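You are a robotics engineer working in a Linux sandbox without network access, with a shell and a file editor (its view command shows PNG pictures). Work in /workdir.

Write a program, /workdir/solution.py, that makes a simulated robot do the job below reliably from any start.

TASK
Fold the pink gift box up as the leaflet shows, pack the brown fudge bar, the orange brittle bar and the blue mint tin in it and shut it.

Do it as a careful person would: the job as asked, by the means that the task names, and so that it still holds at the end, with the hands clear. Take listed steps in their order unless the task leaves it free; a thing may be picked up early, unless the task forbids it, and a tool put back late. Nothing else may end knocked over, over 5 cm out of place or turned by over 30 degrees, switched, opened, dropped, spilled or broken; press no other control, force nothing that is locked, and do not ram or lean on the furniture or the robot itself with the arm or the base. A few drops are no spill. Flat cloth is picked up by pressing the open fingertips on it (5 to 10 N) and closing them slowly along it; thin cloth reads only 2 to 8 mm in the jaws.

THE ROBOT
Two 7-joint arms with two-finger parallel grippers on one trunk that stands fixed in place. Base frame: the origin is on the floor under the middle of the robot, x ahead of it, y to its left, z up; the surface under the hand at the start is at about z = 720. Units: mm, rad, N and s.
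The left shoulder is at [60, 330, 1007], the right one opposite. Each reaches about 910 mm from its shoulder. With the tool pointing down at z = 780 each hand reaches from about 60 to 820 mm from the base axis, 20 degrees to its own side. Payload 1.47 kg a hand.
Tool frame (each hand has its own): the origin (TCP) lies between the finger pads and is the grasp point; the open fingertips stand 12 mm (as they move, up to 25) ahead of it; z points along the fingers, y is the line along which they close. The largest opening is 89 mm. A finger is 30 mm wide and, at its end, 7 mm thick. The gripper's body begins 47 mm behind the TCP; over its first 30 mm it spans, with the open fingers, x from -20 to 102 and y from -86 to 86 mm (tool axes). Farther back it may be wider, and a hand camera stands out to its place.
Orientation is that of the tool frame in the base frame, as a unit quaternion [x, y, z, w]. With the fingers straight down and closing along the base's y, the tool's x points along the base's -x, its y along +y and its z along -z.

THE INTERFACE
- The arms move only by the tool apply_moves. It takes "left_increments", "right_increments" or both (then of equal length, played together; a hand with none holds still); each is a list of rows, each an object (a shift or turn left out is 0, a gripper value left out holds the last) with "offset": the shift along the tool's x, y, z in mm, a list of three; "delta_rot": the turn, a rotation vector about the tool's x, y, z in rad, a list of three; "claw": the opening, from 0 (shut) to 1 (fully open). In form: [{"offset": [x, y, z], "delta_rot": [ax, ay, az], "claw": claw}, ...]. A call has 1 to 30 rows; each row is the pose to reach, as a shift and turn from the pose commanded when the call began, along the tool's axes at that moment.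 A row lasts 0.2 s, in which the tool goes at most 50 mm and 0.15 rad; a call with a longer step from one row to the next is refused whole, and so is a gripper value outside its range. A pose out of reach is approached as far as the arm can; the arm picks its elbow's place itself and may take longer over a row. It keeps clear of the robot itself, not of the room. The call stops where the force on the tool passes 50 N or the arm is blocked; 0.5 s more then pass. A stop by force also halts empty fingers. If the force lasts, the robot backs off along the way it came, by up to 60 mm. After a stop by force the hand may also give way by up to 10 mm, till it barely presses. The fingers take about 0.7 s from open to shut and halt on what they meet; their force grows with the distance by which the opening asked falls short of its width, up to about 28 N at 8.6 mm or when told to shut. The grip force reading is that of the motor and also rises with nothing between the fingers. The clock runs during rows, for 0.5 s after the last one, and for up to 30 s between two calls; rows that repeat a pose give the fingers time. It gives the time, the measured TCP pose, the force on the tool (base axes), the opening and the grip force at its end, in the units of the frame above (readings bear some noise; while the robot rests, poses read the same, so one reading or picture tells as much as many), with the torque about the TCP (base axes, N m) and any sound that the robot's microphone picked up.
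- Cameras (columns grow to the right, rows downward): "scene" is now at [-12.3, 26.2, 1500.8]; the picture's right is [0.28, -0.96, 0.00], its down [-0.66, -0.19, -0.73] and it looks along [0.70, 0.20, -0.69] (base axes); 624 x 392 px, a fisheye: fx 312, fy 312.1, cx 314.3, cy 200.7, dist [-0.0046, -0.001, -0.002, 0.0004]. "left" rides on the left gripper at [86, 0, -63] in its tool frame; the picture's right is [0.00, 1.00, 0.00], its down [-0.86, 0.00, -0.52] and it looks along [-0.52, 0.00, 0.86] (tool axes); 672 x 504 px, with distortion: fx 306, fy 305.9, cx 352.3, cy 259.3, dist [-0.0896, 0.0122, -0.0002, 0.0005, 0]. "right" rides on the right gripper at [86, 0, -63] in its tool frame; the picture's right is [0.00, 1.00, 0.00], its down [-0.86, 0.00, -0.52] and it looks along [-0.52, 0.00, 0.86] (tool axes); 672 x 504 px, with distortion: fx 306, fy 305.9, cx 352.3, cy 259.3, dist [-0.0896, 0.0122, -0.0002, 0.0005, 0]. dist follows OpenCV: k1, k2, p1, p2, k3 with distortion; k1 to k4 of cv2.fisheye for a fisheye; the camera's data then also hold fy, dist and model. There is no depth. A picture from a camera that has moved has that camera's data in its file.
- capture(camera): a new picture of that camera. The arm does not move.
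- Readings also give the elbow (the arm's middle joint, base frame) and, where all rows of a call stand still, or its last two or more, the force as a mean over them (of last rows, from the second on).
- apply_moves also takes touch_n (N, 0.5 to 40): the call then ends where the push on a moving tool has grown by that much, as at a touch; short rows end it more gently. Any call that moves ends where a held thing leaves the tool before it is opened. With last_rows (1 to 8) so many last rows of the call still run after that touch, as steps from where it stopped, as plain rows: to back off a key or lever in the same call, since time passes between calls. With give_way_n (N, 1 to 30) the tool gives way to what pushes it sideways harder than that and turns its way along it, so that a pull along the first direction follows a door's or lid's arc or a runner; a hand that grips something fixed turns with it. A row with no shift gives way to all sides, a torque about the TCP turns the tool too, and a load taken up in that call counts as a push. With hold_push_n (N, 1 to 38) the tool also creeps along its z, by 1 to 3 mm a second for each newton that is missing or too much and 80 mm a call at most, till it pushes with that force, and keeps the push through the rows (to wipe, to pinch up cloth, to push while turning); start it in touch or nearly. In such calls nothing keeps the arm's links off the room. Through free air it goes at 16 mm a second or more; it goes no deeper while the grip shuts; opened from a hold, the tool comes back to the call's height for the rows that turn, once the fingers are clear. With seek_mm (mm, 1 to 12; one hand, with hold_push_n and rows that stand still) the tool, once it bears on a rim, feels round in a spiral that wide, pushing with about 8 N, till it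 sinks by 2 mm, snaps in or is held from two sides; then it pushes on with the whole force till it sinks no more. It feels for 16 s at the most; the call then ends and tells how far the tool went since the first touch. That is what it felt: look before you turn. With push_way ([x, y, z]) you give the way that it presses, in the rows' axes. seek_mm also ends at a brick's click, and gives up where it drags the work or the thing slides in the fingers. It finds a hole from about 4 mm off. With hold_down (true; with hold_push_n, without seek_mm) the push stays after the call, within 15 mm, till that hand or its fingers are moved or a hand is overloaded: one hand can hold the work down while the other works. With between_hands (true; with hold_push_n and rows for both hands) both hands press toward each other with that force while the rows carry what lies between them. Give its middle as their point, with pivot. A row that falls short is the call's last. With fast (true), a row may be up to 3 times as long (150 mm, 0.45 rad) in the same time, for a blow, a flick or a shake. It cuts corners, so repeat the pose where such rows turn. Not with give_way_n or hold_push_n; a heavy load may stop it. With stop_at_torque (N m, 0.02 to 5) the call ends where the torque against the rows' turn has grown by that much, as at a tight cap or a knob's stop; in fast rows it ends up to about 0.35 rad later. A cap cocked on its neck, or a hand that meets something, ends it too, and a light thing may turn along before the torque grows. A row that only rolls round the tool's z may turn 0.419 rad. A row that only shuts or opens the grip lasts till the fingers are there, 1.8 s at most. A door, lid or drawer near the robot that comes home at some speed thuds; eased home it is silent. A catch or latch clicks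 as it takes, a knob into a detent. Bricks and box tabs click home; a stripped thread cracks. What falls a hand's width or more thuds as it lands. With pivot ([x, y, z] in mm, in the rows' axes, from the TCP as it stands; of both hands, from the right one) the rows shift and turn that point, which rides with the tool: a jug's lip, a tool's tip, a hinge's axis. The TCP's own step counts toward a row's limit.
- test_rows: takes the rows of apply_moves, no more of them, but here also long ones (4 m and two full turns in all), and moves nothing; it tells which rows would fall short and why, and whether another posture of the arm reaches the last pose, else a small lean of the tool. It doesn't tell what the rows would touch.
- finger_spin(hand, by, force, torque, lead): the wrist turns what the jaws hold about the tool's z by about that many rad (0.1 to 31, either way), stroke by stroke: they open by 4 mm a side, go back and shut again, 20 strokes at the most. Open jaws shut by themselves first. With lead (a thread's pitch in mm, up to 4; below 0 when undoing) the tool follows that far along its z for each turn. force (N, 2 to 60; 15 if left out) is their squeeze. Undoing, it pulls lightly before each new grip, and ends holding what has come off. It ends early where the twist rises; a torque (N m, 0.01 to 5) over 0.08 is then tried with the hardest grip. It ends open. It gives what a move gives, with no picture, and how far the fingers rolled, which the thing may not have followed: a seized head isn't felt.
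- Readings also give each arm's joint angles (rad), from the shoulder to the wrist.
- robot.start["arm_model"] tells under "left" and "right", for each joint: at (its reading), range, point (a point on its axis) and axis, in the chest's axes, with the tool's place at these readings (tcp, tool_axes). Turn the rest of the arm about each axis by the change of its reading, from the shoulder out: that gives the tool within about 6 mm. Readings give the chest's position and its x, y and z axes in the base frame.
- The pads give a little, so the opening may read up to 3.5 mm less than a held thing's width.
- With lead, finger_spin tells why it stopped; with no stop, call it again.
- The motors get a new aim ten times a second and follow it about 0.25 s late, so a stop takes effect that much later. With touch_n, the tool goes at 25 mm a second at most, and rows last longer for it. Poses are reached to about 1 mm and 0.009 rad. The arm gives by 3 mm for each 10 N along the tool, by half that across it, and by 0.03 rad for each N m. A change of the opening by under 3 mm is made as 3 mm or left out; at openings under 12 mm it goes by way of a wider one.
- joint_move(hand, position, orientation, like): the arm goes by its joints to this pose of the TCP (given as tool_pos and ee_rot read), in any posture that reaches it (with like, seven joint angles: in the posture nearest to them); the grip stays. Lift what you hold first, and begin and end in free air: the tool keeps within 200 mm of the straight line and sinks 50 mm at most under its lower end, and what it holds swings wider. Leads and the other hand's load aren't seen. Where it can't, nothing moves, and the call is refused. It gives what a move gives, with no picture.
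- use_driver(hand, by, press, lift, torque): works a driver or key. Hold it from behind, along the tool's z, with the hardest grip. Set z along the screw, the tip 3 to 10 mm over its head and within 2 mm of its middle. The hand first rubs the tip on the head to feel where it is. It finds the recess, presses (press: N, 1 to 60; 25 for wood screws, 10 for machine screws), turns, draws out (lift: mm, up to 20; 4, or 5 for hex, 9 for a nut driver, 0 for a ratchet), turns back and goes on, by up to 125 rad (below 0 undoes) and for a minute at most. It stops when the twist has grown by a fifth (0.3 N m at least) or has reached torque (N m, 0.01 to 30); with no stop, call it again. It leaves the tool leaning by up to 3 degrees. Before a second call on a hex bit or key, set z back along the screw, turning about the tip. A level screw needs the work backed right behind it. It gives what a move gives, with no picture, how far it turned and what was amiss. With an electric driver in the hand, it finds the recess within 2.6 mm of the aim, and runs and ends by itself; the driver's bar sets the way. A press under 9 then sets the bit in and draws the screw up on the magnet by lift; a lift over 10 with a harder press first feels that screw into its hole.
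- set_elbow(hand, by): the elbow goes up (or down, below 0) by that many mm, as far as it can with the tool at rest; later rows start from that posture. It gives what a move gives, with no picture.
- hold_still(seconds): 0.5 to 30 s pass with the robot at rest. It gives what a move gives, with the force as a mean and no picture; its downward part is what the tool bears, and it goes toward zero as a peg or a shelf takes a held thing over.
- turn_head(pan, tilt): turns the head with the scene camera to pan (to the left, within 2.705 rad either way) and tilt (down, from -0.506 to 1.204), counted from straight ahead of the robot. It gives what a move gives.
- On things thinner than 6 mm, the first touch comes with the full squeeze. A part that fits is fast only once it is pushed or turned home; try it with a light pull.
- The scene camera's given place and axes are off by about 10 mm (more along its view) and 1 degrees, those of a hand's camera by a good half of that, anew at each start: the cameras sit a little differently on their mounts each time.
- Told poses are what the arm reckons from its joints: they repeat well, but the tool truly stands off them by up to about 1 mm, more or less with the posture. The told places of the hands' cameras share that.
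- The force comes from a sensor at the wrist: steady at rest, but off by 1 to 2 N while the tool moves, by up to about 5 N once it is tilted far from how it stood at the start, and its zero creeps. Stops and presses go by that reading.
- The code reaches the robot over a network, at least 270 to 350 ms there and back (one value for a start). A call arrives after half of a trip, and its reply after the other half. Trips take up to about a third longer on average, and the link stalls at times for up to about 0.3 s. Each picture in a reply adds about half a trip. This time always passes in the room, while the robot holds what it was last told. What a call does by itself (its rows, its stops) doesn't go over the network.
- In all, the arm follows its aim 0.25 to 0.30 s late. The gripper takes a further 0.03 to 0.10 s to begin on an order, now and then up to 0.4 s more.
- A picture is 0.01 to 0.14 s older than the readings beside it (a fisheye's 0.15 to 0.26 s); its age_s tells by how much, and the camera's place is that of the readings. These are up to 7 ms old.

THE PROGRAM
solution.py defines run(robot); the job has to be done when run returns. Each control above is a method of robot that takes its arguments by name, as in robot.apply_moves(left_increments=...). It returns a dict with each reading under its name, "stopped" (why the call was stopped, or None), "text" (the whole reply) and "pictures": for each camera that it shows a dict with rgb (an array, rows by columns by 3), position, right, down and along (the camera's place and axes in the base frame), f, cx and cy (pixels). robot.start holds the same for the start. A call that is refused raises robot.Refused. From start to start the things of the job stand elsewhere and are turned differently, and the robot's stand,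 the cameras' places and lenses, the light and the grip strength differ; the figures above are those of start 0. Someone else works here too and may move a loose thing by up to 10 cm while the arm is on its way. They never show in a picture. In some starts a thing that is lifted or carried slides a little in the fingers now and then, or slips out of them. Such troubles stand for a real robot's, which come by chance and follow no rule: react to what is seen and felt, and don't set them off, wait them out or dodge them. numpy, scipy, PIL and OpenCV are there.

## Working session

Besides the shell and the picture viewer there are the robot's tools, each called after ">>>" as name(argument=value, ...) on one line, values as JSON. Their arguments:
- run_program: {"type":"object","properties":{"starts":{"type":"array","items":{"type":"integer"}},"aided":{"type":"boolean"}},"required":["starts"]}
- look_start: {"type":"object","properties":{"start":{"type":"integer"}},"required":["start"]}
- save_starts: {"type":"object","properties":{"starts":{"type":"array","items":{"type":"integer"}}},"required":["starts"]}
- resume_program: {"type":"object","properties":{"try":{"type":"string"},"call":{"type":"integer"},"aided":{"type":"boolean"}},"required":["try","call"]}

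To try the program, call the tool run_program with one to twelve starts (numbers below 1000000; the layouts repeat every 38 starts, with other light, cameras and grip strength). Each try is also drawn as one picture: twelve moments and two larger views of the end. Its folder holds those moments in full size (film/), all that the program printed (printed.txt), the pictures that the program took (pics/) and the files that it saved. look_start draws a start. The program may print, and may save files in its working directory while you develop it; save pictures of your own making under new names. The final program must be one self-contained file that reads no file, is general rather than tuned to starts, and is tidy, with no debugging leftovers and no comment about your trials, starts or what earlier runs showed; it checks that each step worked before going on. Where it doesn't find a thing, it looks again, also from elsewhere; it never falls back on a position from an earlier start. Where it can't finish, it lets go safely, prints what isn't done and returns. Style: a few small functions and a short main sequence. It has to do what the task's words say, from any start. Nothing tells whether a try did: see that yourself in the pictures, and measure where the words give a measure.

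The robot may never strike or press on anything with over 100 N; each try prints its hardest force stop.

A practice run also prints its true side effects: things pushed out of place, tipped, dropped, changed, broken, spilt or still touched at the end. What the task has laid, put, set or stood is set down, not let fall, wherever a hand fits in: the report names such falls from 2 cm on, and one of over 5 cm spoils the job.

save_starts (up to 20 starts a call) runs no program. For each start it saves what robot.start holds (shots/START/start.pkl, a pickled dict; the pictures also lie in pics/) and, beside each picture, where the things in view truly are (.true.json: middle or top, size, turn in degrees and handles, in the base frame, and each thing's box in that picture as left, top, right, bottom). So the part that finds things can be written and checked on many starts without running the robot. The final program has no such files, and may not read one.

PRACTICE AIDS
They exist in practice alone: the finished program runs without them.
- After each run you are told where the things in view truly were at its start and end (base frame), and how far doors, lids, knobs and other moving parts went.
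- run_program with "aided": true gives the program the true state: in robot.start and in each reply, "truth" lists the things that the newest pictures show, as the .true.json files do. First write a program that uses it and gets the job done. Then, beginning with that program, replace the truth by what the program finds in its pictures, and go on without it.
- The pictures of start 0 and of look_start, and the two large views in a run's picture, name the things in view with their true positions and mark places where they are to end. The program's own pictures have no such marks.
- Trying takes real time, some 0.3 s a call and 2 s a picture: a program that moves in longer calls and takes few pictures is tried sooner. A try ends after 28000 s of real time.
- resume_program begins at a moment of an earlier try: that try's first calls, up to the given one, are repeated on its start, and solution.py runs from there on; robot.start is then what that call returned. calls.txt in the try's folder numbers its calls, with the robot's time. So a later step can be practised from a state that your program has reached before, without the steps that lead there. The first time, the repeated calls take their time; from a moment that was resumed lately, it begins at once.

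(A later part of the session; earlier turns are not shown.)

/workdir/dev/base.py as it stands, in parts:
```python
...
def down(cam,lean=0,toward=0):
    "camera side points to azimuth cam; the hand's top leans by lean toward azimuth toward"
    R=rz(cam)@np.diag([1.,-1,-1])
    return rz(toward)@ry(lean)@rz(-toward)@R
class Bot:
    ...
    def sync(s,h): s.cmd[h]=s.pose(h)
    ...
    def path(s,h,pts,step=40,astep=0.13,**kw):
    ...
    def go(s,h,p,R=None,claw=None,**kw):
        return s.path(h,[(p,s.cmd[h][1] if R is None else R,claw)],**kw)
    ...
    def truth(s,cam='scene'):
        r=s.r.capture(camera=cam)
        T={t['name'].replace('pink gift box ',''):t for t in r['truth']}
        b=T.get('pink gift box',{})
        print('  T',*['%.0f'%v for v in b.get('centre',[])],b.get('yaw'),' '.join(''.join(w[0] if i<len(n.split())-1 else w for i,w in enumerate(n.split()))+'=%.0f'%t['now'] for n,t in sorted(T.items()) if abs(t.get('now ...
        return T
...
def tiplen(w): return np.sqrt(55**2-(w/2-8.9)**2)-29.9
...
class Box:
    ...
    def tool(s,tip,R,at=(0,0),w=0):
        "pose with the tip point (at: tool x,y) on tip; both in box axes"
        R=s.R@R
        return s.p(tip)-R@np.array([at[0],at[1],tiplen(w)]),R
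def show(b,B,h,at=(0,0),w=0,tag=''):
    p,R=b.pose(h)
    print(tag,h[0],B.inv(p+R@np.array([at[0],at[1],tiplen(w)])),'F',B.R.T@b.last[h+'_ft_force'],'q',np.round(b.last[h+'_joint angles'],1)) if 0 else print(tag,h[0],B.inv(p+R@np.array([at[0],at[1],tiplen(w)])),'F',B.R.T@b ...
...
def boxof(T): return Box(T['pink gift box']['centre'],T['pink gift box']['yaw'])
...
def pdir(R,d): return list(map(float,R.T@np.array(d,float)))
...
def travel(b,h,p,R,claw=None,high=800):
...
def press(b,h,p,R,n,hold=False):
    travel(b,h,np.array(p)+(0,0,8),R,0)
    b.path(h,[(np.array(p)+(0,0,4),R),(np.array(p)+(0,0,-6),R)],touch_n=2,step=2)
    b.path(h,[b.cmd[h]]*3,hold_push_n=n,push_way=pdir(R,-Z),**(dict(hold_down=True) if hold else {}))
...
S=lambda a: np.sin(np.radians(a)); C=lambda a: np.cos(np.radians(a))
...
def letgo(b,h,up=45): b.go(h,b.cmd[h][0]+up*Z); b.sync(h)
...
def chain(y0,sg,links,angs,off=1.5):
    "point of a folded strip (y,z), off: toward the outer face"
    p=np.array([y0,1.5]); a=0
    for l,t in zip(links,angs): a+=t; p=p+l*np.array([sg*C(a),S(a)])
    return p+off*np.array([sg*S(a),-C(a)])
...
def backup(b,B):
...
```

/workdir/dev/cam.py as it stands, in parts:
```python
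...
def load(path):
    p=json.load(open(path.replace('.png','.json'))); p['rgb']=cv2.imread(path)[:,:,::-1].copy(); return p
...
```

View /workdir/pics/l0.png

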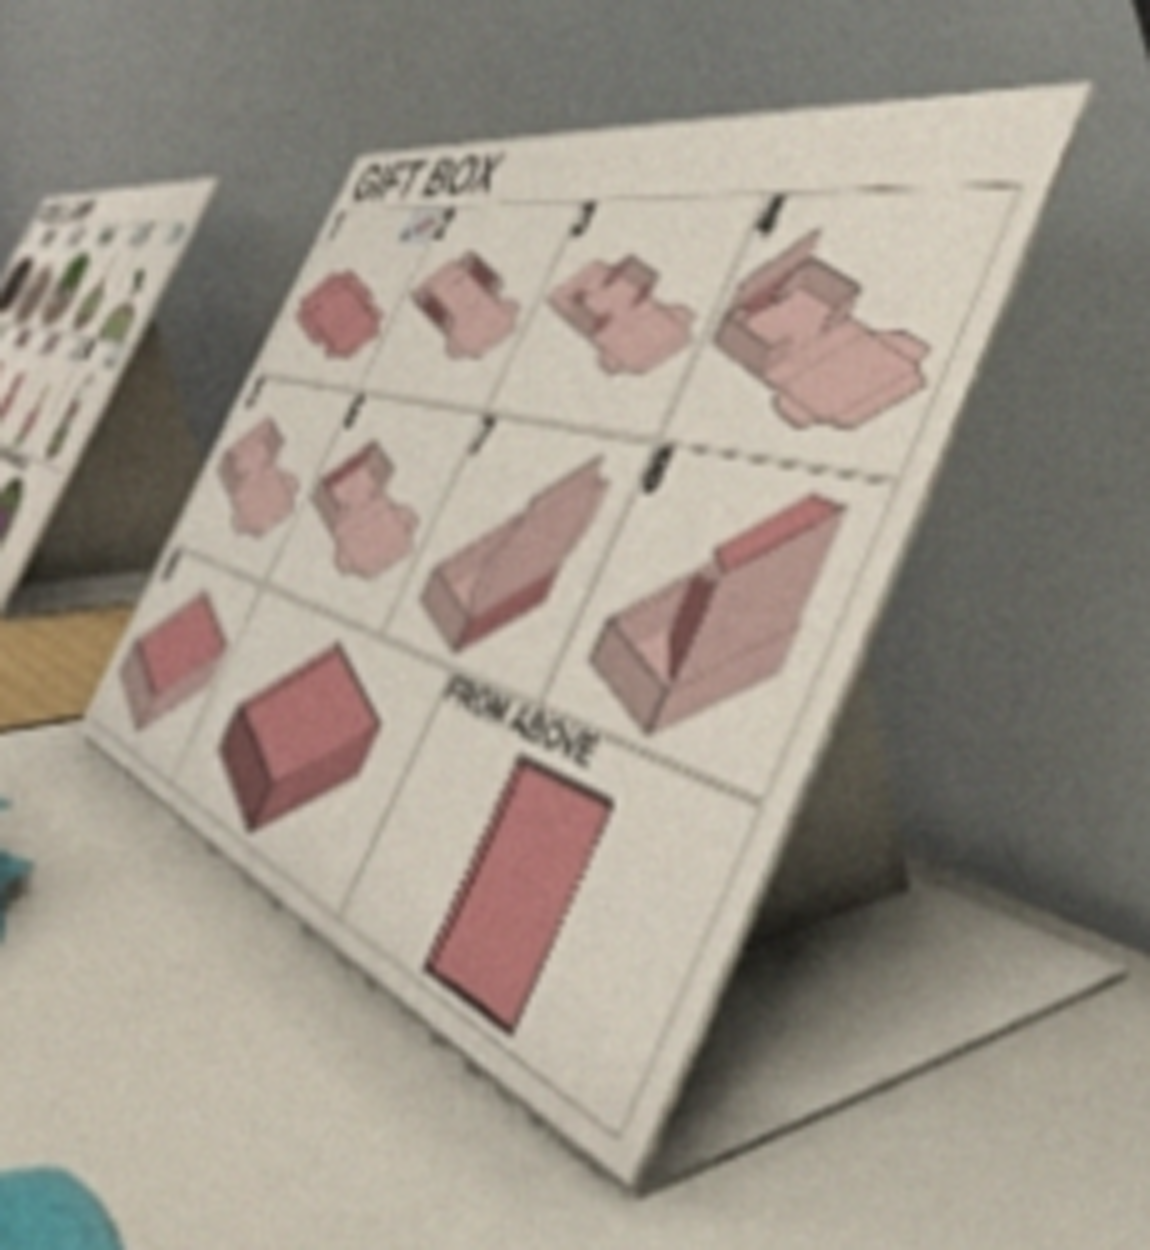

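View /workdir/runs/035_start1/film.png

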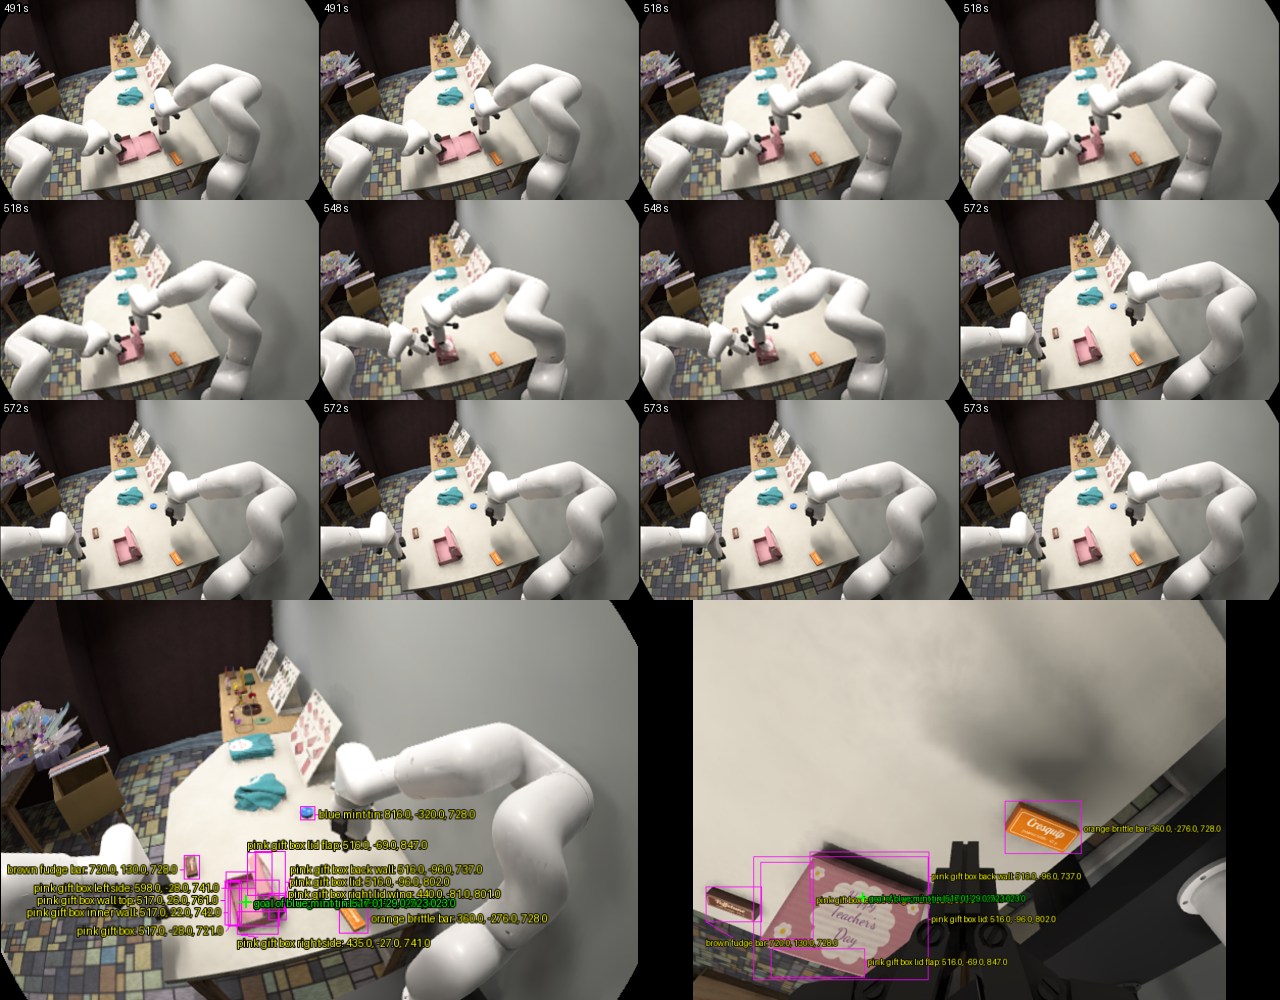

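```bash
cd /workdir; grep -il -e click -e sound runs/*/printed.txt; grep -i -e click -e sound runs/*/printed.txt | head; tail -30 runs/030_start1/printed.txt | cut -c1-400; cat shots/1/pics/000_scene.true.json | python3 -c "
import json,sys
for t in json.load(sys.stdin): print({k:v for k,v in t.items() if k!='box'})"
```

```text
(-50, 4, 0) A [-40.1 -49.    5.4] w 9.2 10.1 F [-2.2  1.3  3.4]  T 528 -29 721 180.0 fwall=90 iwall=108 lbear=89 lfear=90 lside=91 rbear=85 rside=91 wtop=72
0 A [-40.  -49.2   5.3] w 9.2 10.6 F [-1.8  1.1  3.4]  T 528 -29 721 180.0 fwall=90 iwall=107 lbear=89 lfear=90 lside=91 rbear=85 rside=91 wtop=73
off A [-39.9 -39.   73.1] w 29.7 0.0 F [-0.1  0.3  0.3]  T 528 -29 721 180.0 fwall=89 iwall=102 lbear=89 lfear=90 lside=91 rbear=85 rside=91 wtop=77
  T 528 -29 721 180.0 fwall=89 iwall=101 lbear=89 lfear=90 lside=91 rbear=85 rside=91 wtop=77
  T 522 -31 721 -180.0 fwall=89 iwall=101 lfear=90 rbear=85 rside=91 wtop=78
hold l [ 32.5 147.6   2.4] F [ 5.1 -1.3 31.5]table 0.1 edge at 1.3 r [-110.3  158.3    3.7] F [-14.9  -0.8  -0.9] r [-80.1 158.3  14.9] F [ 0.   0.6 -0.2]  T 524 -34 722 -180.0 iwall=100 lbear=89 llwing=6 lside=91 rbear=85 rside=91 wtop=79
  T 524 -34 722 -180.0 iwall=100 lbear=89 llwing=6 lside=91 rbear=85 rside=91 wtop=79
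 r [-98.2 158.3  22.9] F [-6.8  0.3  2.9]  T 524 -34 722 -180.0 iwall=100 lbear=89 llwing=56 lside=91 rbear=85 rside=91 wtop=79
 at 155 r [-57.7 158.1  13. ] F [-2.5  1.1  2. ] at 161 r [-56.1 158.   10.7] F [-1.5 -0.8  2.2]  T 524 -34 722 -180.0 iwall=100 lbear=89 llwing=163 lside=91 rbear=85 rside=91 wtop=79
  T 524 -34 722 -180.0 iwall=100 lbear=89 llwing=97 lside=91 rbear=85 rside=91 wtop=79
hold l [-24.6 143.3   2.7] F [ 1.9 -2.7  9.7]table 0.1 edge at -5.6 r [103.4 158.5  -0.1] F [16.   1.4 11.1] at 138 r [ 54.  157.7  19.7] F [1.8 1.  2.7] at 138 r [ 53.8 157.7  19.5] F [1.8 0.9 2.4] at 139 r [ 53.7 157.7  19.4] F [1.6 1.  2.3]  T 529 -32 722 -180.0 iwall=100 lbear=89 llwing=97 lside=91 rbear=85 rlwing=135 rside=91 wtop=79
hold l [-16.9 136.4   8. ] F [0.  0.1 0.3]   ! stopped in row 20 (right hand): the force on the tool passed its limit at 61 N (the readings are from after the stop) (hand on the other arm); the commanded pose is now the measured one []
Traceback (most recent call last):
  File "solution.py", line 260, in run
    fold(b,'right',B,(0,198.6),90,30.4,160,wait=6,dbg=1)
    ~~~~^^^^^^^^^^^^^^^^^^^^^^^^^^^^^^^^^^^^^^^^^^^^^^^^
  File "solution.py", line 167, in fold
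    T,o,u=raise_(b,h,B,hinge,out,r,dbg=dbg,**kw); at=(-15,0)
          ~~~~~~^^^^^^^^^^^^^^^^^^^^^^^^^^^^^^^^
  File "solution.py", line 148, in raise_
    travel(b,h,*T(r+9,8),0)
    ~~~~~~^^^^^^^^^^^^^^^^^
  File "solution.py", line 91, in travel
    if b.last['stopped']: raise Exception('travel stopped')
                          ^^^^^^^^^^^^^^^^^^^^^^^^^^^^^^^^^
Exception: travel stoppedTraceback (most recent call last):
  File "<string>", line 3, in <module>
    for t in json.load(sys.stdin): print({k:v for k,v in t.items() if k!='box'})
                                                         ^^^^^^^
AttributeError: 'str' object has no attribute 'items'
```

```bash
cd /workdir; cat dev/mont.py; python3 dev/mont.py runs/035_start1 right 4 0.55 280 283 285 287 289 291 293 295 297 299 301 2>&1 | tail -3; cat dev/cam.py
```

```text
import sys,glob,cv2,numpy as np,os
# mont.py run cam [cols] [scale] [idx...]
run=sorted(glob.glob('/workdir/runs/%03d_*'%int(sys.argv[1])))[0]
cam=sys.argv[2]; cols=int(sys.argv[3]) if len(sys.argv)>3 else 3; sc=float(sys.argv[4]) if len(sys.argv)>4 else 0.75
f=[x for x in sorted(glob.glob(run+'/pics/*.png')) if not os.path.basename(x).startswith('000') and (cam=='all' or cam in x or (cam=='hand' and 'scene' not in x))]
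if len(sys.argv)>5: f=[f[int(i)] for i in sys.argv[5:]]
ims=[]
for x in f:
    im=cv2.imread(x); im=cv2.resize(im,(int(672*sc),int(504*sc)),interpolation=cv2.INTER_AREA if sc<1 else cv2.INTER_CUBIC)
    cv2.putText(im,os.path.basename(x)[:-4],(4,16),0,0.5,(0,255,255),1); ims.append(im)
while len(ims)%cols: ims.append(ims[0]*0)
cv2.imwrite('/workdir/pics/m.png',np.vstack([np.hstack(ims[i:i+cols]) for i in range(0,len(ims),cols)])); print(len(f))
    run=sorted(glob.glob('/workdir/runs/%03d_*'%int(sys.argv[1])))[0]
                                                ~~~^^^^^^^^^^^^^
ValueError: invalid literal for int() with base 10: 'runs/035_start1'
import numpy as np, cv2, json, pickle
def K(p): return np.array([[p['f'],0,p['cx']],[0,p.get('fy',p['f']),p['cy']],[0,0,1.]])
def Rc(p):
    R=np.array([p['right'],p['down'],p['along']],float)
    u,s,vt=np.linalg.svd(R); return u@vt
def project(p,P):
    P=np.asarray(P,float).reshape(-1,3)
    c=(P-np.array(p['position']))@Rc(p).T
    d=np.array(p['dist'],float)
    if p['model']=='fisheye':
        r=np.hypot(c[:,0],c[:,1])+1e-9; th=np.arctan2(r,c[:,2])
        td=th*(1+d[0]*th**2+d[1]*th**4+d[2]*th**6+d[3]*th**8)
        x,y=c[:,0]/r*td,c[:,1]/r*td
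    else:
        z=np.maximum(c[:,2],1e-3)
        x0,y0=c[:,0]/z,c[:,1]/z; r2=x0*x0+y0*y0
        k=1+d[0]*r2+d[1]*r2**2+d[4]*r2**3
        x=x0*k+2*d[2]*x0*y0+d[3]*(r2+2*x0*x0); y=y0*k+d[2]*(r2+2*y0*y0)+2*d[3]*x0*y0
    return np.c_[x*p['f']+p['cx'],y*p['fy']+p['cy']]
def rays(p,uv):
    uv=np.asarray(uv,float).reshape(-1,1,2)
    if p['model']=='fisheye': n=cv2.fisheye.undistortPoints(uv,K(p),np.array(p['dist'],float))
    else: n=cv2.undistortPointsIter(uv,K(p),np.array(p['dist'],float),None,None,(3,50,1e-9))
    n=n.reshape(-1,2)
    return np.c_[n,np.ones(len(n))]@Rc(p)
def onplane(p,uv,z):
    r=rays(p,uv); o=np.array(p['position'])
    return o+r*((z-o[2])/r[:,2])[:,None]
def load(path):
    p=json.load(open(path.replace('.png','.json'))); p['rgb']=cv2.imread(path)[:,:,::-1].copy(); return p
def ortho(p,x0,x1,y0,y1,z,res=1.0):
    xs=np.arange(x1,x0,-res); ys=np.arange(y1,y0,-res)
    X,Y=np.meshgrid(xs,ys,indexing='ij')
    uv=project(p,np.c_[X.ravel(),Y.ravel(),np.full(X.size,z)]).reshape(*X.shape,2).astype(np.float32)
    return cv2.remap(p['rgb'],uv[...,0],uv[...,1],cv2.INTER_CUBIC)
```

```bash
cd /workdir; python3 -c "
import json
d=json.load(open('shots/1/pics/000_scene.true.json'))
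print(d.keys())
for k,v in d.items():
    if isinstance(v,list):
        for t in v: print({a:b for a,b in t.items() if a!='box'})
    else: print(k,v)
"; head -12 runs/030_start1/printed.txt | cut -c1-400; grep -n "sound" runs/03*/solution.py | cut -c1-200; python3 dev/mont.py 35 right 4 0.5 10 11 12 13 14 15 16 17 18 19 20
```

```text
dict_keys(['time_s', 'things'])
time_s 0.0
{'name': 'pink gift box', 'centre': [567.0, -147.0, 721.0], 'size': [163.0, 113.0, 3.0], 'yaw': -163.0, 'tilt': 0, 'foot_top_z': [720.0, 723.0]}
{'name': 'brown fudge bar', 'centre': [399.0, -33.0, 728.0], 'size': [85.0, 38.0, 16.0], 'yaw': 148.0, 'tilt': 0, 'foot_top_z': [720.0, 736.0]}
{'name': 'pink gift box inside', 'top': [568.0, -149.0, 723.0], 'size': [136.0, 76.0], 'yaw': -163.0}
{'name': 'orange brittle bar', 'centre': [360.0, -276.0, 728.0], 'size': [85.0, 38.0, 16.0], 'yaw': -175.0, 'tilt': 0, 'foot_top_z': [720.0, 736.0]}
{'name': 'blue mint tin', 'centre': [816.0, -320.0, 728.0], 'size': [52.0, 52.0, 16.0], 'yaw': -125.0, 'tilt': 0, 'foot_top_z': [720.0, 736.0]}
{'name': 'pink gift box right back ear', 'centre': [493.0, -249.0, 721.0], 'handles': [[501.0, -263.0, 721.0]], 'moves': 'turns', 'axis': [-0.96, -0.29, 0.0], 'pivot': [485.0, -228.0, 721.0], 'now': 0.0, 'shut_open': [90.0, 0.0]}
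{'name': 'pink gift box right lid wing', 'centre': [524.0, -317.0, 721.0], 'handles': [[518.0, -328.0, 721.0]], 'moves': 'turns', 'axis': [-0.29, 0.96, 0.0], 'pivot': [536.0, -311.0, 721.0], 'now': 0.0, 'shut_open': [90.0, 0.0]}
{'name': 'pink gift box right side', 'centre': [470.0, -177.0, 721.0], 'moves': 'turns', 'axis': [-0.29, 0.96, 0.0], 'pivot': [489.0, -171.0, 721.0], 'now': -0.0, 'shut_open': [90.0, 0.0]}
{'name': 'pink gift box lid', 'centre': [610.0, -288.0, 721.0], 'moves': 'turns', 'axis': [-0.96, -0.29, 0.0], 'pivot': [595.0, -239.0, 721.0], 'now': 0.0, 'shut_open': [90.0, 0.0]}
{'name': 'pink gift box back wall', 'centre': [589.0, -220.0, 721.0], 'moves': 'turns', 'axis': [-0.96, -0.29, 0.0], 'pivot': [584.0, -201.0, 721.0], 'now': 0.0, 'shut_open': [90.0, 0.0]}
{'name': 'pink gift box right front ear', 'centre': [448.0, -103.0, 721.0], 'handles': [[447.0, -84.0, 721.0]], 'moves': 'turns', 'axis': [0.96, 0.29, 0.0], 'pivot': [454.0, -126.0, 721.0], 'now': -0.0, 'shut_open': [90.0, 0.0]}
{'name': 'pink gift box lid flap', 'centre': [629.0, -352.0, 721.0], 'handles': [[632.0, -359.0, 721.0]], 'moves': 'turns', 'axis': [-0.96, -0.29, 0.0], 'pivot': [625.0, -337.0, 721.0], 'now': 0.0, 'shut_open': [90.0, 0.0]}
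{'name': 'pink gift box inner wall', 'centre': [532.0, -31.0, 721.0], 'handles': [[528.0, -20.0, 721.0]], 'moves': 'turns', 'axis': [0.96, 0.29, 0.0], 'pivot': [537.0, -49.0, 721.0], 'now': 0.0, 'shut_open': [90.0, 0.0]}
{'name': 'pink gift box wall top', 'centre': [538.0, -52.0, 721.0], 'moves': 'turns', 'axis': [0.96, 0.29, 0.0], 'pivot': [539.0, -56.0, 721.0], 'now': -0.0, 'shut_open': [90.0, 0.0]}
{'name': 'pink gift box front wall', 'centre': [545.0, -74.0, 721.0], 'moves': 'turns', 'axis': [0.96, 0.29, 0.0], 'pivot': [551.0, -93.0, 721.0], 'now': -0.0, 'shut_open': [90.0, 0.0]}
{'name': 'pink gift box left front ear', 'centre': [641.0, -44.0, 721.0], 'handles': [[628.0, -29.0, 721.0]], 'moves': 'turns', 'axis': [0.96, 0.29, 0.0], 'pivot': [649.0, -67.0, 721.0], 'now': -0.0, 'shut_open': [90.0, 0.0]}
  T 528 -29 721 180.0 fwall=91 iwall=47 lbear=89 lside=91 rbear=85 rside=91 wtop=99
  T 528 -29 721 180.0 fwall=45 iwall=22 lbear=89 lside=91 rbear=85 rside=91 wtop=56
(-26, 45, 33, 42) A [-39.  -26.8  44.2] w 41.7 1.2 F [ 0.4 -1.4  1.2]  T 528 -29 721 180.0 fwall=77 iwall=27 lbear=89 lfear=89 lside=91 rbear=85 rside=91 wtop=75
(-26, 33, 18) A [-40.3 -26.   34.1] w 34.7 0.7 F [-0.   0.2  1.5]  T 528 -29 721 180.0 fwall=86 iwall=29 lbear=89 lfear=89 lside=91 rbear=85 rside=91 wtop=83
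(-27.5, 20, 5) A [-38.9 -27.2  20.8] w 31.1 1.1 F [-0.2  0.1  2.8]  T 528 -29 721 180.0 fwall=88 iwall=35 lbear=89 lfear=89 lside=91 rbear=85 rside=91 wtop=97
(-28, 4, 0) A [-40.4 -28.5   6.3] w 29.7 1.9 F [-0.1 -0.6  4.2]  T 528 -29 721 180.0 fwall=89 iwall=51 lbear=89 lside=91 rbear=85 rside=91 wtop=98
(-36, 4, 0) A [-40.3 -33.5   5.2] w 24.9 6.1 F [-2.2  1.9  2.8]  T 528 -29 721 180.0 fwall=88 iwall=60 lbear=89 lside=91 rbear=85 rside=91 wtop=97
(-44, 4, 0) A [-40.3 -40.8   5.5] w 17.6 13.2 F [-2.8  2.3  2.8]  T 528 -29 721 180.0 fwall=89 iwall=92 lbear=89 lfear=90 lside=91 rbear=85 rside=91 wtop=76
(-50, 4, 0) A [-40.1 -49.    5.4] w 9.2 10.1 F [-2.2  1.3  3.4]  T 528 -29 721 180.0 fwall=90 iwall=108 lbear=89 lfear=90 lside=91 rbear=85 rside=91 wtop=72
0 A [-40.  -49.2   5.3] w 9.2 10.6 F [-1.8  1.1  3.4]  T 528 -29 721 180.0 fwall=90 iwall=107 lbear=89 lfear=90 lside=91 rbear=85 rside=91 wtop=73
off A [-39.9 -39.   73.1] w 29.7 0.0 F [-0.1  0.3  0.3]  T 528 -29 721 180.0 fwall=89 iwall=102 lbear=89 lfear=90 lside=91 rbear=85 rside=91 wtop=77
  T 528 -29 721 180.0 fwall=89 iwall=101 lbear=89 lfear=90 lside=91 rbear=85 rside=91 wtop=77
runs/033_start1/solution.py:27:        t+=[l for l in s.last['text'].split('\n') if 'short' in l or 'sound' in l or 'click' in l]
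runs/034_start1/solution.py:27:        t+=[l for l in s.last['text'].split('\n') if 'short' in l or 'sound' in l or 'click' in l]
runs/035_start1/solution.py:27:        t+=[l for l in s.last['text'].split('\n') if 'short' in l or 'sound' in l or 'click' in l]Traceback (most recent call last):
  File "/workdir/dev/mont.py", line 6, in <module>
    if len(sys.argv)>5: f=[f[int(i)] for i in sys.argv[5:]]
                           ~^^^^^^^^
IndexError: list index out of range
```

View /workdir/pics/m.png

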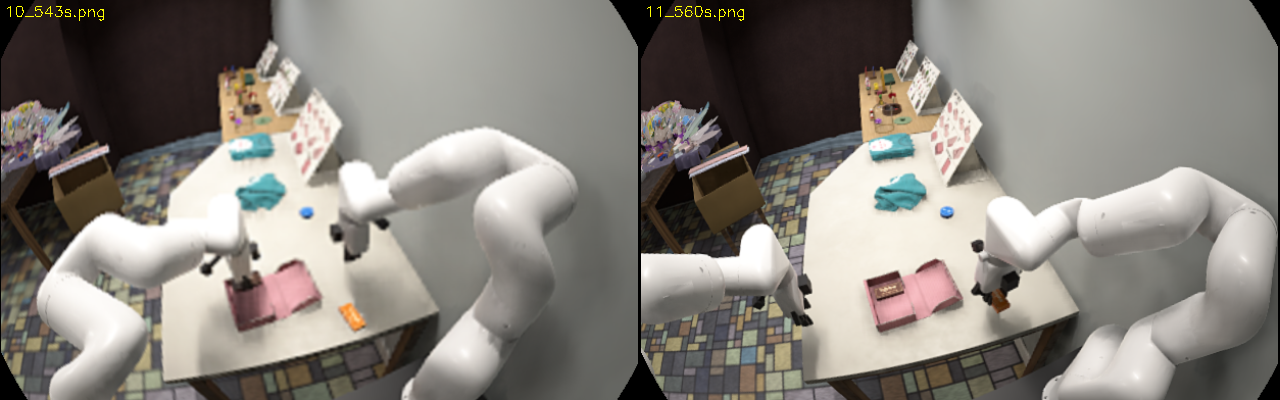

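```bash
cd /workdir; cat > dev/t1.py <<'EOF'
HIDE=('ear','side','front')
def lidpath(b,B,angs,s,**kw):
    b.path('right',[B.tool((0,*chain(56.7,1,(39,s),a,1)),down(90),(-15,0)) for a in angs],step=5,**kw); show(b,B,'right',(-15,0)); b.truth('right')
T_=lambda B,y,z: B.tool((0,y,z),down(90),(-15,0))
def shut(b,B):
    R=down(270,30,270); press(b,'left',*B.tool((0,-47,48.5),R,(-15,0)),10,hold=True); show(b,B,'left',(-15,0))
    T=lambda y,z: B.tool((0,y,z),down(90),(-15,0))
    travel(b,'right',*T(175,80),0,high=880)
    b.path('right',[T(135,88),T(100,105),T(60,118),T(25,120)],step=10)
    lidpath(b,B,[(88,35),(88,48),(88,62)],92)
    lidpath(b,B,[(88,72),(88,78),(88,84)],90,touch_n=8)
    p,R=b.cmd['left']; b.go('left',p+B.R@[0,-12,0],step=4)
    lidpath(b,B,[(90,88),(91,90),(91,93)],90,touch_n=8)
def push(b,B,n,rows=8):
    b.path('right',[b.cmd['right']]*rows,hold_push_n=n); show(b,B,'right',(-15,0)); b.truth('right')
def probe(b,B):
    p,R=b.cmd['right']
    for dz in (8,16,26):
        b.go('right',p+dz*Z,step=4); show(b,B,'right',(-15,0)); b.truth('right')
    b.go('right',p,step=4,touch_n=8); show(b,B,'right',(-15,0)); b.truth('right')
def run(robot):
    b=Bot(robot)
    B=boxof(b.truth('right'))
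    backup(b,B)
    letgo(b,'left',60); B=boxof(b.truth('left'))
    shut(b,B)
    p0=b.cmd['right']
    push(b,B,10); push(b,B,20); print(b.last['text'])
    b.path('right',[p0],step=3)
    probe(b,B)
    for i in range(2): robot.hold_still(seconds=30)
    show(b,B,'right',(-15,0))
    probe(b,B)
    letgo(b,'right',100); b.truth('right'); robot.hold_still(seconds=5); b.truth('right')
EOF
cat dev/base.py dev/t1.py > solution.py
```

```text
(no output)
```

>>> resume_program(try="runs/031_start1", call=205, aided=true)

```text
start 1: the program ran to its end; ended at 650 s after 62 calls; force stops 0; side effects: none; picture: runs/036_start1/film.png
truly, at the start (base frame, mm): pink gift box middle [567.0, -147.0, 721.0], turned -163.0 degrees; brown fudge bar middle [399.0, -33.0, 728.0], turned 148.0 degrees; pink gift box inside top [568.0, -149.0, 723.0], turned -163.0 degrees; orange brittle bar middle [360.0, -276.0, 728.0], turned -175.0 degrees; blue mint tin middle [816.0, -320.0, 728.0], turned -125.0 degrees; pink gift box right back ear middle [493.0, -249.0, 721.0], turned to 0.0 degrees (shut 90.0, open 0.0); pink gift box right lid wing middle [524.0, -317.0, 721.0], turned to 0.0 degrees (shut 90.0, open 0.0); pink gift box right side middle [470.0, -177.0, 721.0], turned to -0.0 degrees (shut 90.0, open 0.0); pink gift box lid middle [610.0, -288.0, 721.0], turned to 0.0 degrees (shut 90.0, open 0.0); pink gift box back wall middle [589.0, -220.0, 721.0], turned to 0.0 degrees (shut 90.0, open 0.0); pink gift box right front ear middle [448.0, -103.0, 721.0], turned to -0.0 degrees (shut 90.0, open 0.0); pink gift box lid flap middle [629.0, -352.0, 721.0], turned to 0.0 degrees (shut 90.0, open 0.0); pink gift box inner wall middle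 [532.0, -31.0, 721.0], turned to 0.0 degrees (shut 90.0, open 0.0); pink gift box wall top middle [538.0, -52.0, 721.0], turned to -0.0 degrees (shut 90.0, open 0.0); pink gift box front wall middle [545.0, -74.0, 721.0], turned to -0.0 degrees (shut 90.0, open 0.0); pink gift box left front ear middle [641.0, -44.0, 721.0], turned to -0.0 degrees (shut 90.0, open 0.0)
truly, at the end (base frame, mm): pink gift box middle [516.0, -29.0, 721.0], turned 179.0 degrees; brown fudge bar middle [720.0, 130.0, 728.0], turned -180.0 degrees; pink gift box inside top [516.0, -31.0, 723.0], turned 179.0 degrees; orange brittle bar middle [360.0, -276.0, 728.0], turned -175.0 degrees; blue mint tin middle [816.0, -320.0, 728.0], turned -125.0 degrees; pink gift box wall top middle [516.0, 25.0, 761.0], turned to 80.7 degrees (shut 90.0, open 0.0); pink gift box front wall middle [516.0, 28.0, 741.0], turned to 89.3 degrees (shut 90.0, open 0.0); pink gift box inner wall middle [516.0, 21.0, 742.0], turned to 98.1 degrees (shut 90.0, open 0.0); pink gift box lid flap middle [515.0, -61.0, 843.0], turned to 95.7 degrees (shut 90.0, open 0.0); pink gift box lid middle [515.0, -92.0, 801.0], turned to 57.6 degrees (shut 90.0, open 0.0); pink gift box right side middle [434.0, -28.0, 741.0], turned to 90.7 degrees (shut 90.0, open 0.0); pink gift box left side middle [597.0, -30.0, 741.0], turned to 90.7 degrees (shut 90.0, open 0.0); pink gift box right lid wing middle [439.0, -77.0, 798.0], turned to 93.5 degrees (shut 90.0, open 0.0); pink gift box left lid wing middle [591.0, -79.0, 798.0], turned to 96.0 degrees (shut 90.0, open 0.0); pink gift box right back ear middle [456.0, -83.0, 741.0], turned to 87.2 degrees (shut 90.0, open 0.0); pink gift box left back ear middle [574.0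, -83.0, 741.0], turned to 88.4 degrees (shut 90.0, open 0.0)
truly, parts that move: pink gift box right back ear turns from 90 (shut) to 0 (open) degrees: 0 at the start, 0 to 90.2 on the way, 87.2 at the end; pink gift box right lid wing turns from 90 (shut) to 0 (open) degrees: 0 at the start, 0 to 93.8 on the way, 93.5 at the end; pink gift box right side turns from 90 (shut) to 0 (open) degrees: -0 at the start, -0 to 90.7 on the way, 90.7 at the end; pink gift box lid turns from 90 (shut) to 0 (open) degrees: 0 at the start, 0 to 96.7 on the way, 57.6 at the end; pink gift box back wall turns from 90 (shut) to 0 (open) degrees: 0 at the start, 0 to 90.7 on the way, 87.1 at the end; pink gift box right front ear turns from 90 (shut) to 0 (open) degrees: -0 at the start, -0 to -0 on the way, -0 at the end; pink gift box lid flap turns from 90 (shut) to 0 (open) degrees: 0 at the start, 0 to 96.5 on the way, 95.7 at the end; pink gift box inner wall turns from 90 (shut) to 0 (open) degrees: 0 at the start, 0 to 98.1 on the way, 98.1 at the end
ll=91 iwall=98 llwing=97 lid=81 lflap=96 rlwing=94 wtop=81
 r [  0.1 -33.6  38.1] F [0.1 0.3 0.8]  T 517 -27 721 179.0 bwall=91 iwall=98 llwing=97 lid=93 lflap=96 rlwing=94 wtop=81
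 r [ -0.1 -34.1  37.2] F [3.8 1.7 9.8]  T 517 -27 721 179.0 bwall=91 iwall=98 llwing=97 lid=93 lflap=96 rlwing=94 wtop=81
 r [ -0.7 -34.5  36.9] F [ 8.   4.4 20.2]  T 517 -27 721 179.0 bwall=91 iwall=98 llwing=97 lid=93 lflap=96 rlwing=94 wtop=81
clock: 560.4
left_tool_pos: [515.5, 56.9, 773.7]
left_ee_rot: [0.683, 0.683, -0.184, 0.184]
left_ft_force: [0.8, -0.1, -0.8]
left_mean force: [0.57, -0.33, -0.8]
left_torque: [0.05, 0.08, -0.05]
left_width: 0.0
left_finger_force: 20.6
left_joint angles: [0.429, 0.449, -0.002, 2.119, 0.998, 0.576, 1.141]
left_elbow: [219.0, 257.0, 1248.0]
right_tool_pos: [516.6, -7.3, 781.4]
right_ee_rot: [-0.706, 0.708, -0.004, -0.002]
right_ft_force: [-8.0, -4.4, 20.2]
right_mean force: [-7.72, -4.21, 19.22]
right_torque: [-0.42, 0.13, -0.13]
right_width: 0.0
right_finger_force: 21.6
right_joint angles: [0.665, 0.546, -0.054, 1.859, 0.03, 0.742, 2.173]
right_elbow: [217.0, -210.2, 1229.9]
right joints allow a turn about the tool's z of: [1.396, -5.934]
chest position: [-0.5, -0.1, 1006.9]
chest axes: [[1.0, 0.0, 0.0005], [0.0, 1.0, 0.0001], [-0.0005, -0.0001, 1.0]]
head pan, tilt: [-0.41, 0.707]
 r [ -0.4 -33.9  37.8] F [-1.2 -0.4  4. ]  T 517 -27 721 179.0 bwall=90 iwall=98 llwing=97 lid=94 lflap=96 rlwing=94 wtop=81
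 r [  1.3 -32.2  43.6] F [0.2 0.  0.3]  T 516 -28 721 179.0 bwall=88 iwall=98 llwing=97 lid=91 lflap=95 rlwing=94 wtop=81
 r [  1.6 -32.4  52.4] F [ 0.5  0.3 -0.1]  T 516 -28 721 179.0 bwall=87 iwall=98 llwing=97 lid=86 lflap=95 rlwing=94 wtop=81
 r [  1.4 -32.6  37.6] F [0.5 0.3 1.3]  T 515 -28 721 179.0 bwall=88 iwall=98 llwing=96 lid=96 lflap=96 rlwing=94 wtop=81
 r [  1.4 -32.6  37.6] F [0.5 0.3 1.3] r [  1.1 -32.9  45.6] F [ 0.  -0.1  0. ]  T 515 -28 721 179.0 bwall=87 iwall=98 llwing=96 lid=91 lflap=96 rlwing=94 wtop=81
 r [  1.9 -32.3  53.2] F [ 0.7  0.1 -0.4]  T 515 -28 721 179.0 bwall=86 iwall=98 llwing=96 lid=87 lflap=96 rlwing=94 wtop=81
 r [  1.3 -31.9  63.6] F [ 0.4  0.5 -0.5]  T 515 -28 721 179.0 bwall=85 iwall=98 llwing=96 lid=82 lflap=96 rlwing=94 wtop=81
 r [  1.7 -32.7  37.7] F [0.6 0.3 1.1]  T 516 -29 721 179.0 bwall=87 iwall=98 llwing=96 lid=97 lflap=96 rlwing=94 wtop=81
  T 516 -29 721 179.0 iwall=98 llwing=96 lid=58 lflap=96 rlwing=94 wtop=81
  T 516 -29 721 179.0 iwall=98 llwing=96 lid=58 lflap=96 rlwing=94 wtop=81
```

```bash
cd /workdir
cat > dev/t1.py <<'EOF'
HIDE=('ear','side','front','inner','top')
def ridge(B,e,s=22,dz=0,b=90):
    y,z=chain(56.7,1,(39,s),(b,90-e),1.5)
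    return B.tool((0,y,z+dz),down(90,e,90),(-15,0))
def shut(b,B):
    R=down(270,30,270); press(b,'left',*B.tool((0,-47,48.5),R,(-15,0)),12,hold=True); show(b,B,'left',(-15,0))
    h='right'; R=down(90,35,90); at=(-15,0)
    T=lambda y,z: B.tool((0,y,z),R,at)
    travel(b,h,*T(185,58),0,high=880)
    for p in ((110,56),(75,56),(52,56)):
        b.path(h,[T(*p)],step=8); show(b,B,h,at); b.truth(h)
    b.path(h,[ridge(B,35,dz=1.5)],step=4); show(b,B,h,at); b.truth(h)
    way=lambda: pdir(b.cmd[h][1],B.R@[0,-S(12),-C(12)])
    b.path(h,[b.cmd[h]]*8,hold_push_n=18,push_way=way(),hold_down=True); show(b,B,h,at); b.truth(h)
    p,Q=b.cmd['left']; b.go('left',p+B.R@[0,-30,20],step=10); b.sync('left')
    def roll(e):
        p,Q=b.cmd[h]; c=p+Q@[7,0,tiplen(0)]; R=B.R@down(90,e,90)
        e0=np.degrees(np.arccos(-Q[2,2]))
        pts=[]
        for a in np.linspace(e0,e,int(abs(e-e0)/2.5)+2)[1:]:
            R=B.R@down(90,a,90); pts.append((c-R@[7,0,tiplen(0)],R))
        b.path(h,pts+pts[-1:],hold_push_n=18,push_way=way(),hold_down=True); show(b,B,h,at); b.truth(h)
    roll(23)
    H=chain(56.7,1,(39,103),(90,67),0)
    L=lambda y,z: B.tool((0,y,z),down(270,10,270),(-15,0))
    A=lambda el,a: L(H[0]-a*C(el)-1.5*S(el),H[1]-a*S(el)+1.5*C(el))
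    b.path('left',[L(-85,90),A(10,24)],step=10); show(b,B,'left',at); b.truth('left')
    for pts in ([(25,24),(40,23),(55,22)],[(70,21),(85,20),(95,20)]):
        b.path('left',[A(*p) for p in pts],step=4); show(b,B,'left',at); b.truth('left')
    roll(18); show(b,B,'left',at); roll(14); show(b,B,'left',at)
    p,Q=b.cmd['left']; b.go('left',p+B.R@[0,-25,10],step=6); b.go('left',p+B.R@[0,-70,40]); b.truth(h)
    roll(6); roll(-2)
    letgo(b,h,8); b.truth(h); letgo(b,h,80); b.truth(h)
def run(robot):
    b=Bot(robot)
    B=boxof(b.truth('right'))
    h='right'; T=lambda y,z: B.tool((0,y,z),down(90),(15,0))
    travel(b,h,*T(186,24),0,high=800)
    b.path(h,[T(198.6+24*C(a)-1.5*S(a),2+24*S(a)+1.5*C(a)) for a in (100,85,70,55,40,25)],step=5); show(b,B,h,(15,0)); b.truth(h)
    b.path(h,[T(198.6+24*C(a)-1.5*S(a),2+24*S(a)+1.5*C(a)) for a in (40,55,70,90)]+[T(190,60)],step=8); b.sync(h); b.truth(h)
    backup(b,B)
    letgo(b,'left',60); B=boxof(b.truth('left'))
    shut(b,B)
    robot.hold_still(seconds=10); b.truth('right')
EOF
cat dev/base.py dev/t1.py > solution.py
```

```text
(no output)
```

>>> resume_program(try="runs/031_start1", call=205, aided=true)

```text
start 1: the program ran to its end; ended at 603 s after 68 calls; force stops 0; side effects: none; picture: runs/037_start1/film.png
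truly, at the start (base frame, mm): pink gift box middle [567.0, -147.0, 721.0], turned -163.0 degrees; brown fudge bar middle [399.0, -33.0, 728.0], turned 148.0 degrees; pink gift box inside top [568.0, -149.0, 723.0], turned -163.0 degrees; orange brittle bar middle [360.0, -276.0, 728.0], turned -175.0 degrees; blue mint tin middle [816.0, -320.0, 728.0], turned -125.0 degrees; pink gift box right back ear middle [493.0, -249.0, 721.0], turned to 0.0 degrees (shut 90.0, open 0.0); pink gift box right lid wing middle [524.0, -317.0, 721.0], turned to 0.0 degrees (shut 90.0, open 0.0); pink gift box right side middle [470.0, -177.0, 721.0], turned to -0.0 degrees (shut 90.0, open 0.0); pink gift box lid middle [610.0, -288.0, 721.0], turned to 0.0 degrees (shut 90.0, open 0.0); pink gift box back wall middle [589.0, -220.0, 721.0], turned to 0.0 degrees (shut 90.0, open 0.0); pink gift box right front ear middle [448.0, -103.0, 721.0], turned to -0.0 degrees (shut 90.0, open 0.0); pink gift box lid flap middle [629.0, -352.0, 721.0], turned to 0.0 degrees (shut 90.0, open 0.0); pink gift box inner wall middle [532.0, -31.0, 721.0], turned to 0.0 degrees (shut 90.0, open 0.0); pink gift box wall top middle [538.0, -52.0, 721.0], turned to -0.0 degrees (shut 90.0, open 0.0); pink gift box front wall middle [545.0, -74.0, 721.0], turned to -0.0 degrees (shut 90.0, open 0.0); pink gift box left front ear middle [641.0, -44.0, 721.0], turned to -0.0 degrees (shut 90.0, open 0.0)
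truly, at the end (base frame, mm): pink gift box middle [518.0, -27.0, 722.0], turned 179.0 degrees; brown fudge bar middle [720.0, 130.0, 728.0], turned -180.0 degrees; pink gift box inside top [518.0, -29.0, 723.0], turned 179.0 degrees; orange brittle bar middle [360.0, -276.0, 728.0], turned -175.0 degrees; blue mint tin middle [816.0, -320.0, 728.0], turned -125.0 degrees; pink gift box right back ear middle [458.0, -82.0, 741.0], turned to 85.0 degrees (shut 90.0, open 0.0); pink gift box left back ear middle [576.0, -81.0, 741.0], turned to 88.6 degrees (shut 90.0, open 0.0); pink gift box wall top middle [518.0, 26.0, 761.0], turned to 80.8 degrees (shut 90.0, open 0.0); pink gift box back wall middle [517.0, -103.0, 722.0], turned to 0.1 degrees (shut 90.0, open 0.0); pink gift box inner wall middle [518.0, 23.0, 742.0], turned to 98.0 degrees (shut 90.0, open 0.0); pink gift box right side middle [437.0, -26.0, 741.0], turned to 90.7 degrees (shut 90.0, open 0.0); pink gift box front wall middle [518.0, 30.0, 741.0], turned to 89.3 degrees (shut 90.0, open 0.0); pink gift box left side middle [599.0, -28.0, 741.0], turned to 90.7 degrees (shut 90.0, open 0.0); pink gift box right front ear middle [461.0, 27.0, 741.0], turned to 89.5 degrees (shut 90.0, open 0.0); pink gift box left front ear middle [575.0, 26.0, 741.0], turned to 89.5 degrees (shut 90.0, open 0.0); pink gift box lid middle [516.0, -174.0, 722.0], turned to -0.1 degrees (shut 90.0, open 0.0)
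truly, parts that move: pink gift box right back ear turns from 90 (shut) to 0 (open) degrees: 0 at the start, 0 to 85 on the way, 85 at the end; pink gift box right lid wing turns from 90 (shut) to 0 (open) degrees: 0 at the start, 0 to 93.8 on the way, 93.8 at the end; pink gift box right side turns from 90 (shut) to 0 (open) degrees: -0 at the start, -0 to 90.7 on the way, 90.7 at the end; pink gift box lid turns from 90 (shut) to 0 (open) degrees: 0 at the start, -0.4 to 0 on the way, -0.1 at the end; pink gift box back wall turns from 90 (shut) to 0 (open) degrees: 0 at the start, 0 to 0.3 on the way, 0.1 at the end; pink gift box right front ear turns from 90 (shut) to 0 (open) degrees: -0 at the start, -0 to 90 on the way, 89.5 at the end; pink gift box lid flap turns from 90 (shut) to 0 (open) degrees: 0 at the start, 0 to 95.8 on the way, 25.8 at the end; pink gift box inner wall turns from 90 (shut) to 0 (open) degrees: 0 at the start, 0 to 98.1 on the way, 98 at the end
  T 519 -29 721 179.0 llwing=97 lflap=96 rlwing=94
 r [ -0.5 219.3  13.7] F [ 0.9 -0.2  1.3]  T 519 -29 721 179.0 llwing=97 lflap=26 rlwing=94
  T 519 -29 721 179.0 llwing=97 lflap=56 rlwing=94
 r [  0.1 185.3   3.1] F [-0.2  0.6  1.4] r [ -0.3 132.6  46.6] F [ 0.  -0.1 -0.6]  T 519 -29 721 179.0 llwing=97 lflap=26 rlwing=94
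 r [ -0.2 172.2  72.2] F [ 0.1  0.1 -0.7]  T 519 -29 721 179.0 lflap=26 rlwing=94
  T 519 -29 721 179.0 llwing=97 lflap=4 rlwing=94
 r [ -0.2 189.3   4. ] F [0.7 0.5 1.2]  T 519 -29 721 179.0 llwing=97 lflap=3 rlwing=94
 r [ -0.3 165.1  55. ] F [ 0.1  0.  -0.3]  T 519 -29 721 179.0 llwing=97 lflap=26 rlwing=94
 r [ -0.4 100.1 109.8] F [ 0.3  0.1 -0.5]  T 519 -29 721 179.0 
 r [ -0.   25.  118.6] F [ 0.2  0.4 -0.7]  T 519 -29 721 179.0 llwing=97
  T 519 -29 721 179.0 lflap=26
  T 515 -27 721 180.0 lflap=26
 l [ -1.5 -45.7  46.8] F [ 3.7 -1.7 12.1] r [  0.  110.2  55.5] F [ 0.7  0.4 -0.7]  T 516 -28 722 179.0 llwing=97 lflap=26 rlwing=94
 r [ 0.2 75.4 55.6] F [ 0.6  0.4 -0.9]  T 516 -28 722 179.0 llwing=97 rlwing=94
 r [ 0.3 52.5 55. ] F [ 0.7  0.3 -0.7]  T 516 -28 722 179.0 rlwing=94
 r [ 0.1 39.9 54.8] F [ 0.5  0.5 -0.6]  T 516 -28 722 179.0 
 r [-1.1 32.  19.6] F [ 8.4  5.8 19.5]  T 516 -28 721 179.0 llwing=97 rlwing=94
 r [-1.9 28.4 14.2] F [ 6.2  3.5 17.7]  T 517 -28 721 179.0 
 l [ -0.8 -62.4  77.5] F [-0.4  0.3  0. ]  T 518 -28 721 179.0 
 l [ -0.4 -51.6  63.5] F [-0.3  0.1  0.1]  T 518 -27 721 179.0 
 l [ -0.7 -38.3  60.1] F [-0.2 -0.  -0.3]  T 518 -27 721 179.0 
 r [-3.3 26.9 11.5] F [ 5.6  1.9 17.3]  T 518 -27 721 179.0 
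 l [ -0.7 -38.3  60.5] F [-0.3  0.1 -0.2] r [-3.3 26.4  9.5] F [ 4.1  2.7 18.6]  T 519 -27 721 179.0 
 l [ -0.8 -38.2  60.5] F [-0.5  0.1 -0.2]  T 519 -27 721 179.0 
 r [-4.1 25.3  5.6] F [ 2.8  1.3 16.1]  T 519 -27 721 179.0 
 r [-4.4 25.1  2.3] F [ 3.9  2.9 18.5]  T 519 -27 721 179.0 
  T 518 -27 721 179.0 
  T 518 -27 722 179.0 
  T 518 -27 722 179.0
```

```bash
cd /workdir; cat runs/037_start1/printed.txt | cut -c1-220
```

```text
  T 519 -29 721 179.0 llwing=97 lflap=96 rlwing=94
 r [ -0.5 219.3  13.7] F [ 0.9 -0.2  1.3]  T 519 -29 721 179.0 llwing=97 lflap=26 rlwing=94
  T 519 -29 721 179.0 llwing=97 lflap=56 rlwing=94
 r [  0.1 185.3   3.1] F [-0.2  0.6  1.4] r [ -0.3 132.6  46.6] F [ 0.  -0.1 -0.6]  T 519 -29 721 179.0 llwing=97 lflap=26 rlwing=94
 r [ -0.2 172.2  72.2] F [ 0.1  0.1 -0.7]  T 519 -29 721 179.0 lflap=26 rlwing=94
  T 519 -29 721 179.0 llwing=97 lflap=4 rlwing=94
 r [ -0.2 189.3   4. ] F [0.7 0.5 1.2]  T 519 -29 721 179.0 llwing=97 lflap=3 rlwing=94
 r [ -0.3 165.1  55. ] F [ 0.1  0.  -0.3]  T 519 -29 721 179.0 llwing=97 lflap=26 rlwing=94
 r [ -0.4 100.1 109.8] F [ 0.3  0.1 -0.5]  T 519 -29 721 179.0 
 r [ -0.   25.  118.6] F [ 0.2  0.4 -0.7]  T 519 -29 721 179.0 llwing=97
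  T 519 -29 721 179.0 lflap=26
  T 515 -27 721 180.0 lflap=26
 l [ -1.5 -45.7  46.8] F [ 3.7 -1.7 12.1] r [  0.  110.2  55.5] F [ 0.7  0.4 -0.7]  T 516 -28 722 179.0 llwing=97 lflap=26 rlwing=94
 r [ 0.2 75.4 55.6] F [ 0.6  0.4 -0.9]  T 516 -28 722 179.0 llwing=97 rlwing=94
 r [ 0.3 52.5 55. ] F [ 0.7  0.3 -0.7]  T 516 -28 722 179.0 rlwing=94
 r [ 0.1 39.9 54.8] F [ 0.5  0.5 -0.6]  T 516 -28 722 179.0 
 r [-1.1 32.  19.6] F [ 8.4  5.8 19.5]  T 516 -28 721 179.0 llwing=97 rlwing=94
 r [-1.9 28.4 14.2] F [ 6.2  3.5 17.7]  T 517 -28 721 179.0 
 l [ -0.8 -62.4  77.5] F [-0.4  0.3  0. ]  T 518 -28 721 179.0 
 l [ -0.4 -51.6  63.5] F [-0.3  0.1  0.1]  T 518 -27 721 179.0 
 l [ -0.7 -38.3  60.1] F [-0.2 -0.  -0.3]  T 518 -27 721 179.0 
 r [-3.3 26.9 11.5] F [ 5.6  1.9 17.3]  T 518 -27 721 179.0 
 l [ -0.7 -38.3  60.5] F [-0.3  0.1 -0.2] r [-3.3 26.4  9.5] F [ 4.1  2.7 18.6]  T 519 -27 721 179.0 
 l [ -0.8 -38.2  60.5] F [-0.5  0.1 -0.2]  T 519 -27 721 179.0 
 r [-4.1 25.3  5.6] F [ 2.8  1.3 16.1]  T 519 -27 721 179.0 
 r [-4.4 25.1  2.3] F [ 3.9  2.9 18.5]  T 519 -27 721 179.0 
  T 518 -27 721 179.0 
  T 518 -27 722 179.0 
  T 518 -27 722 179.0 
```

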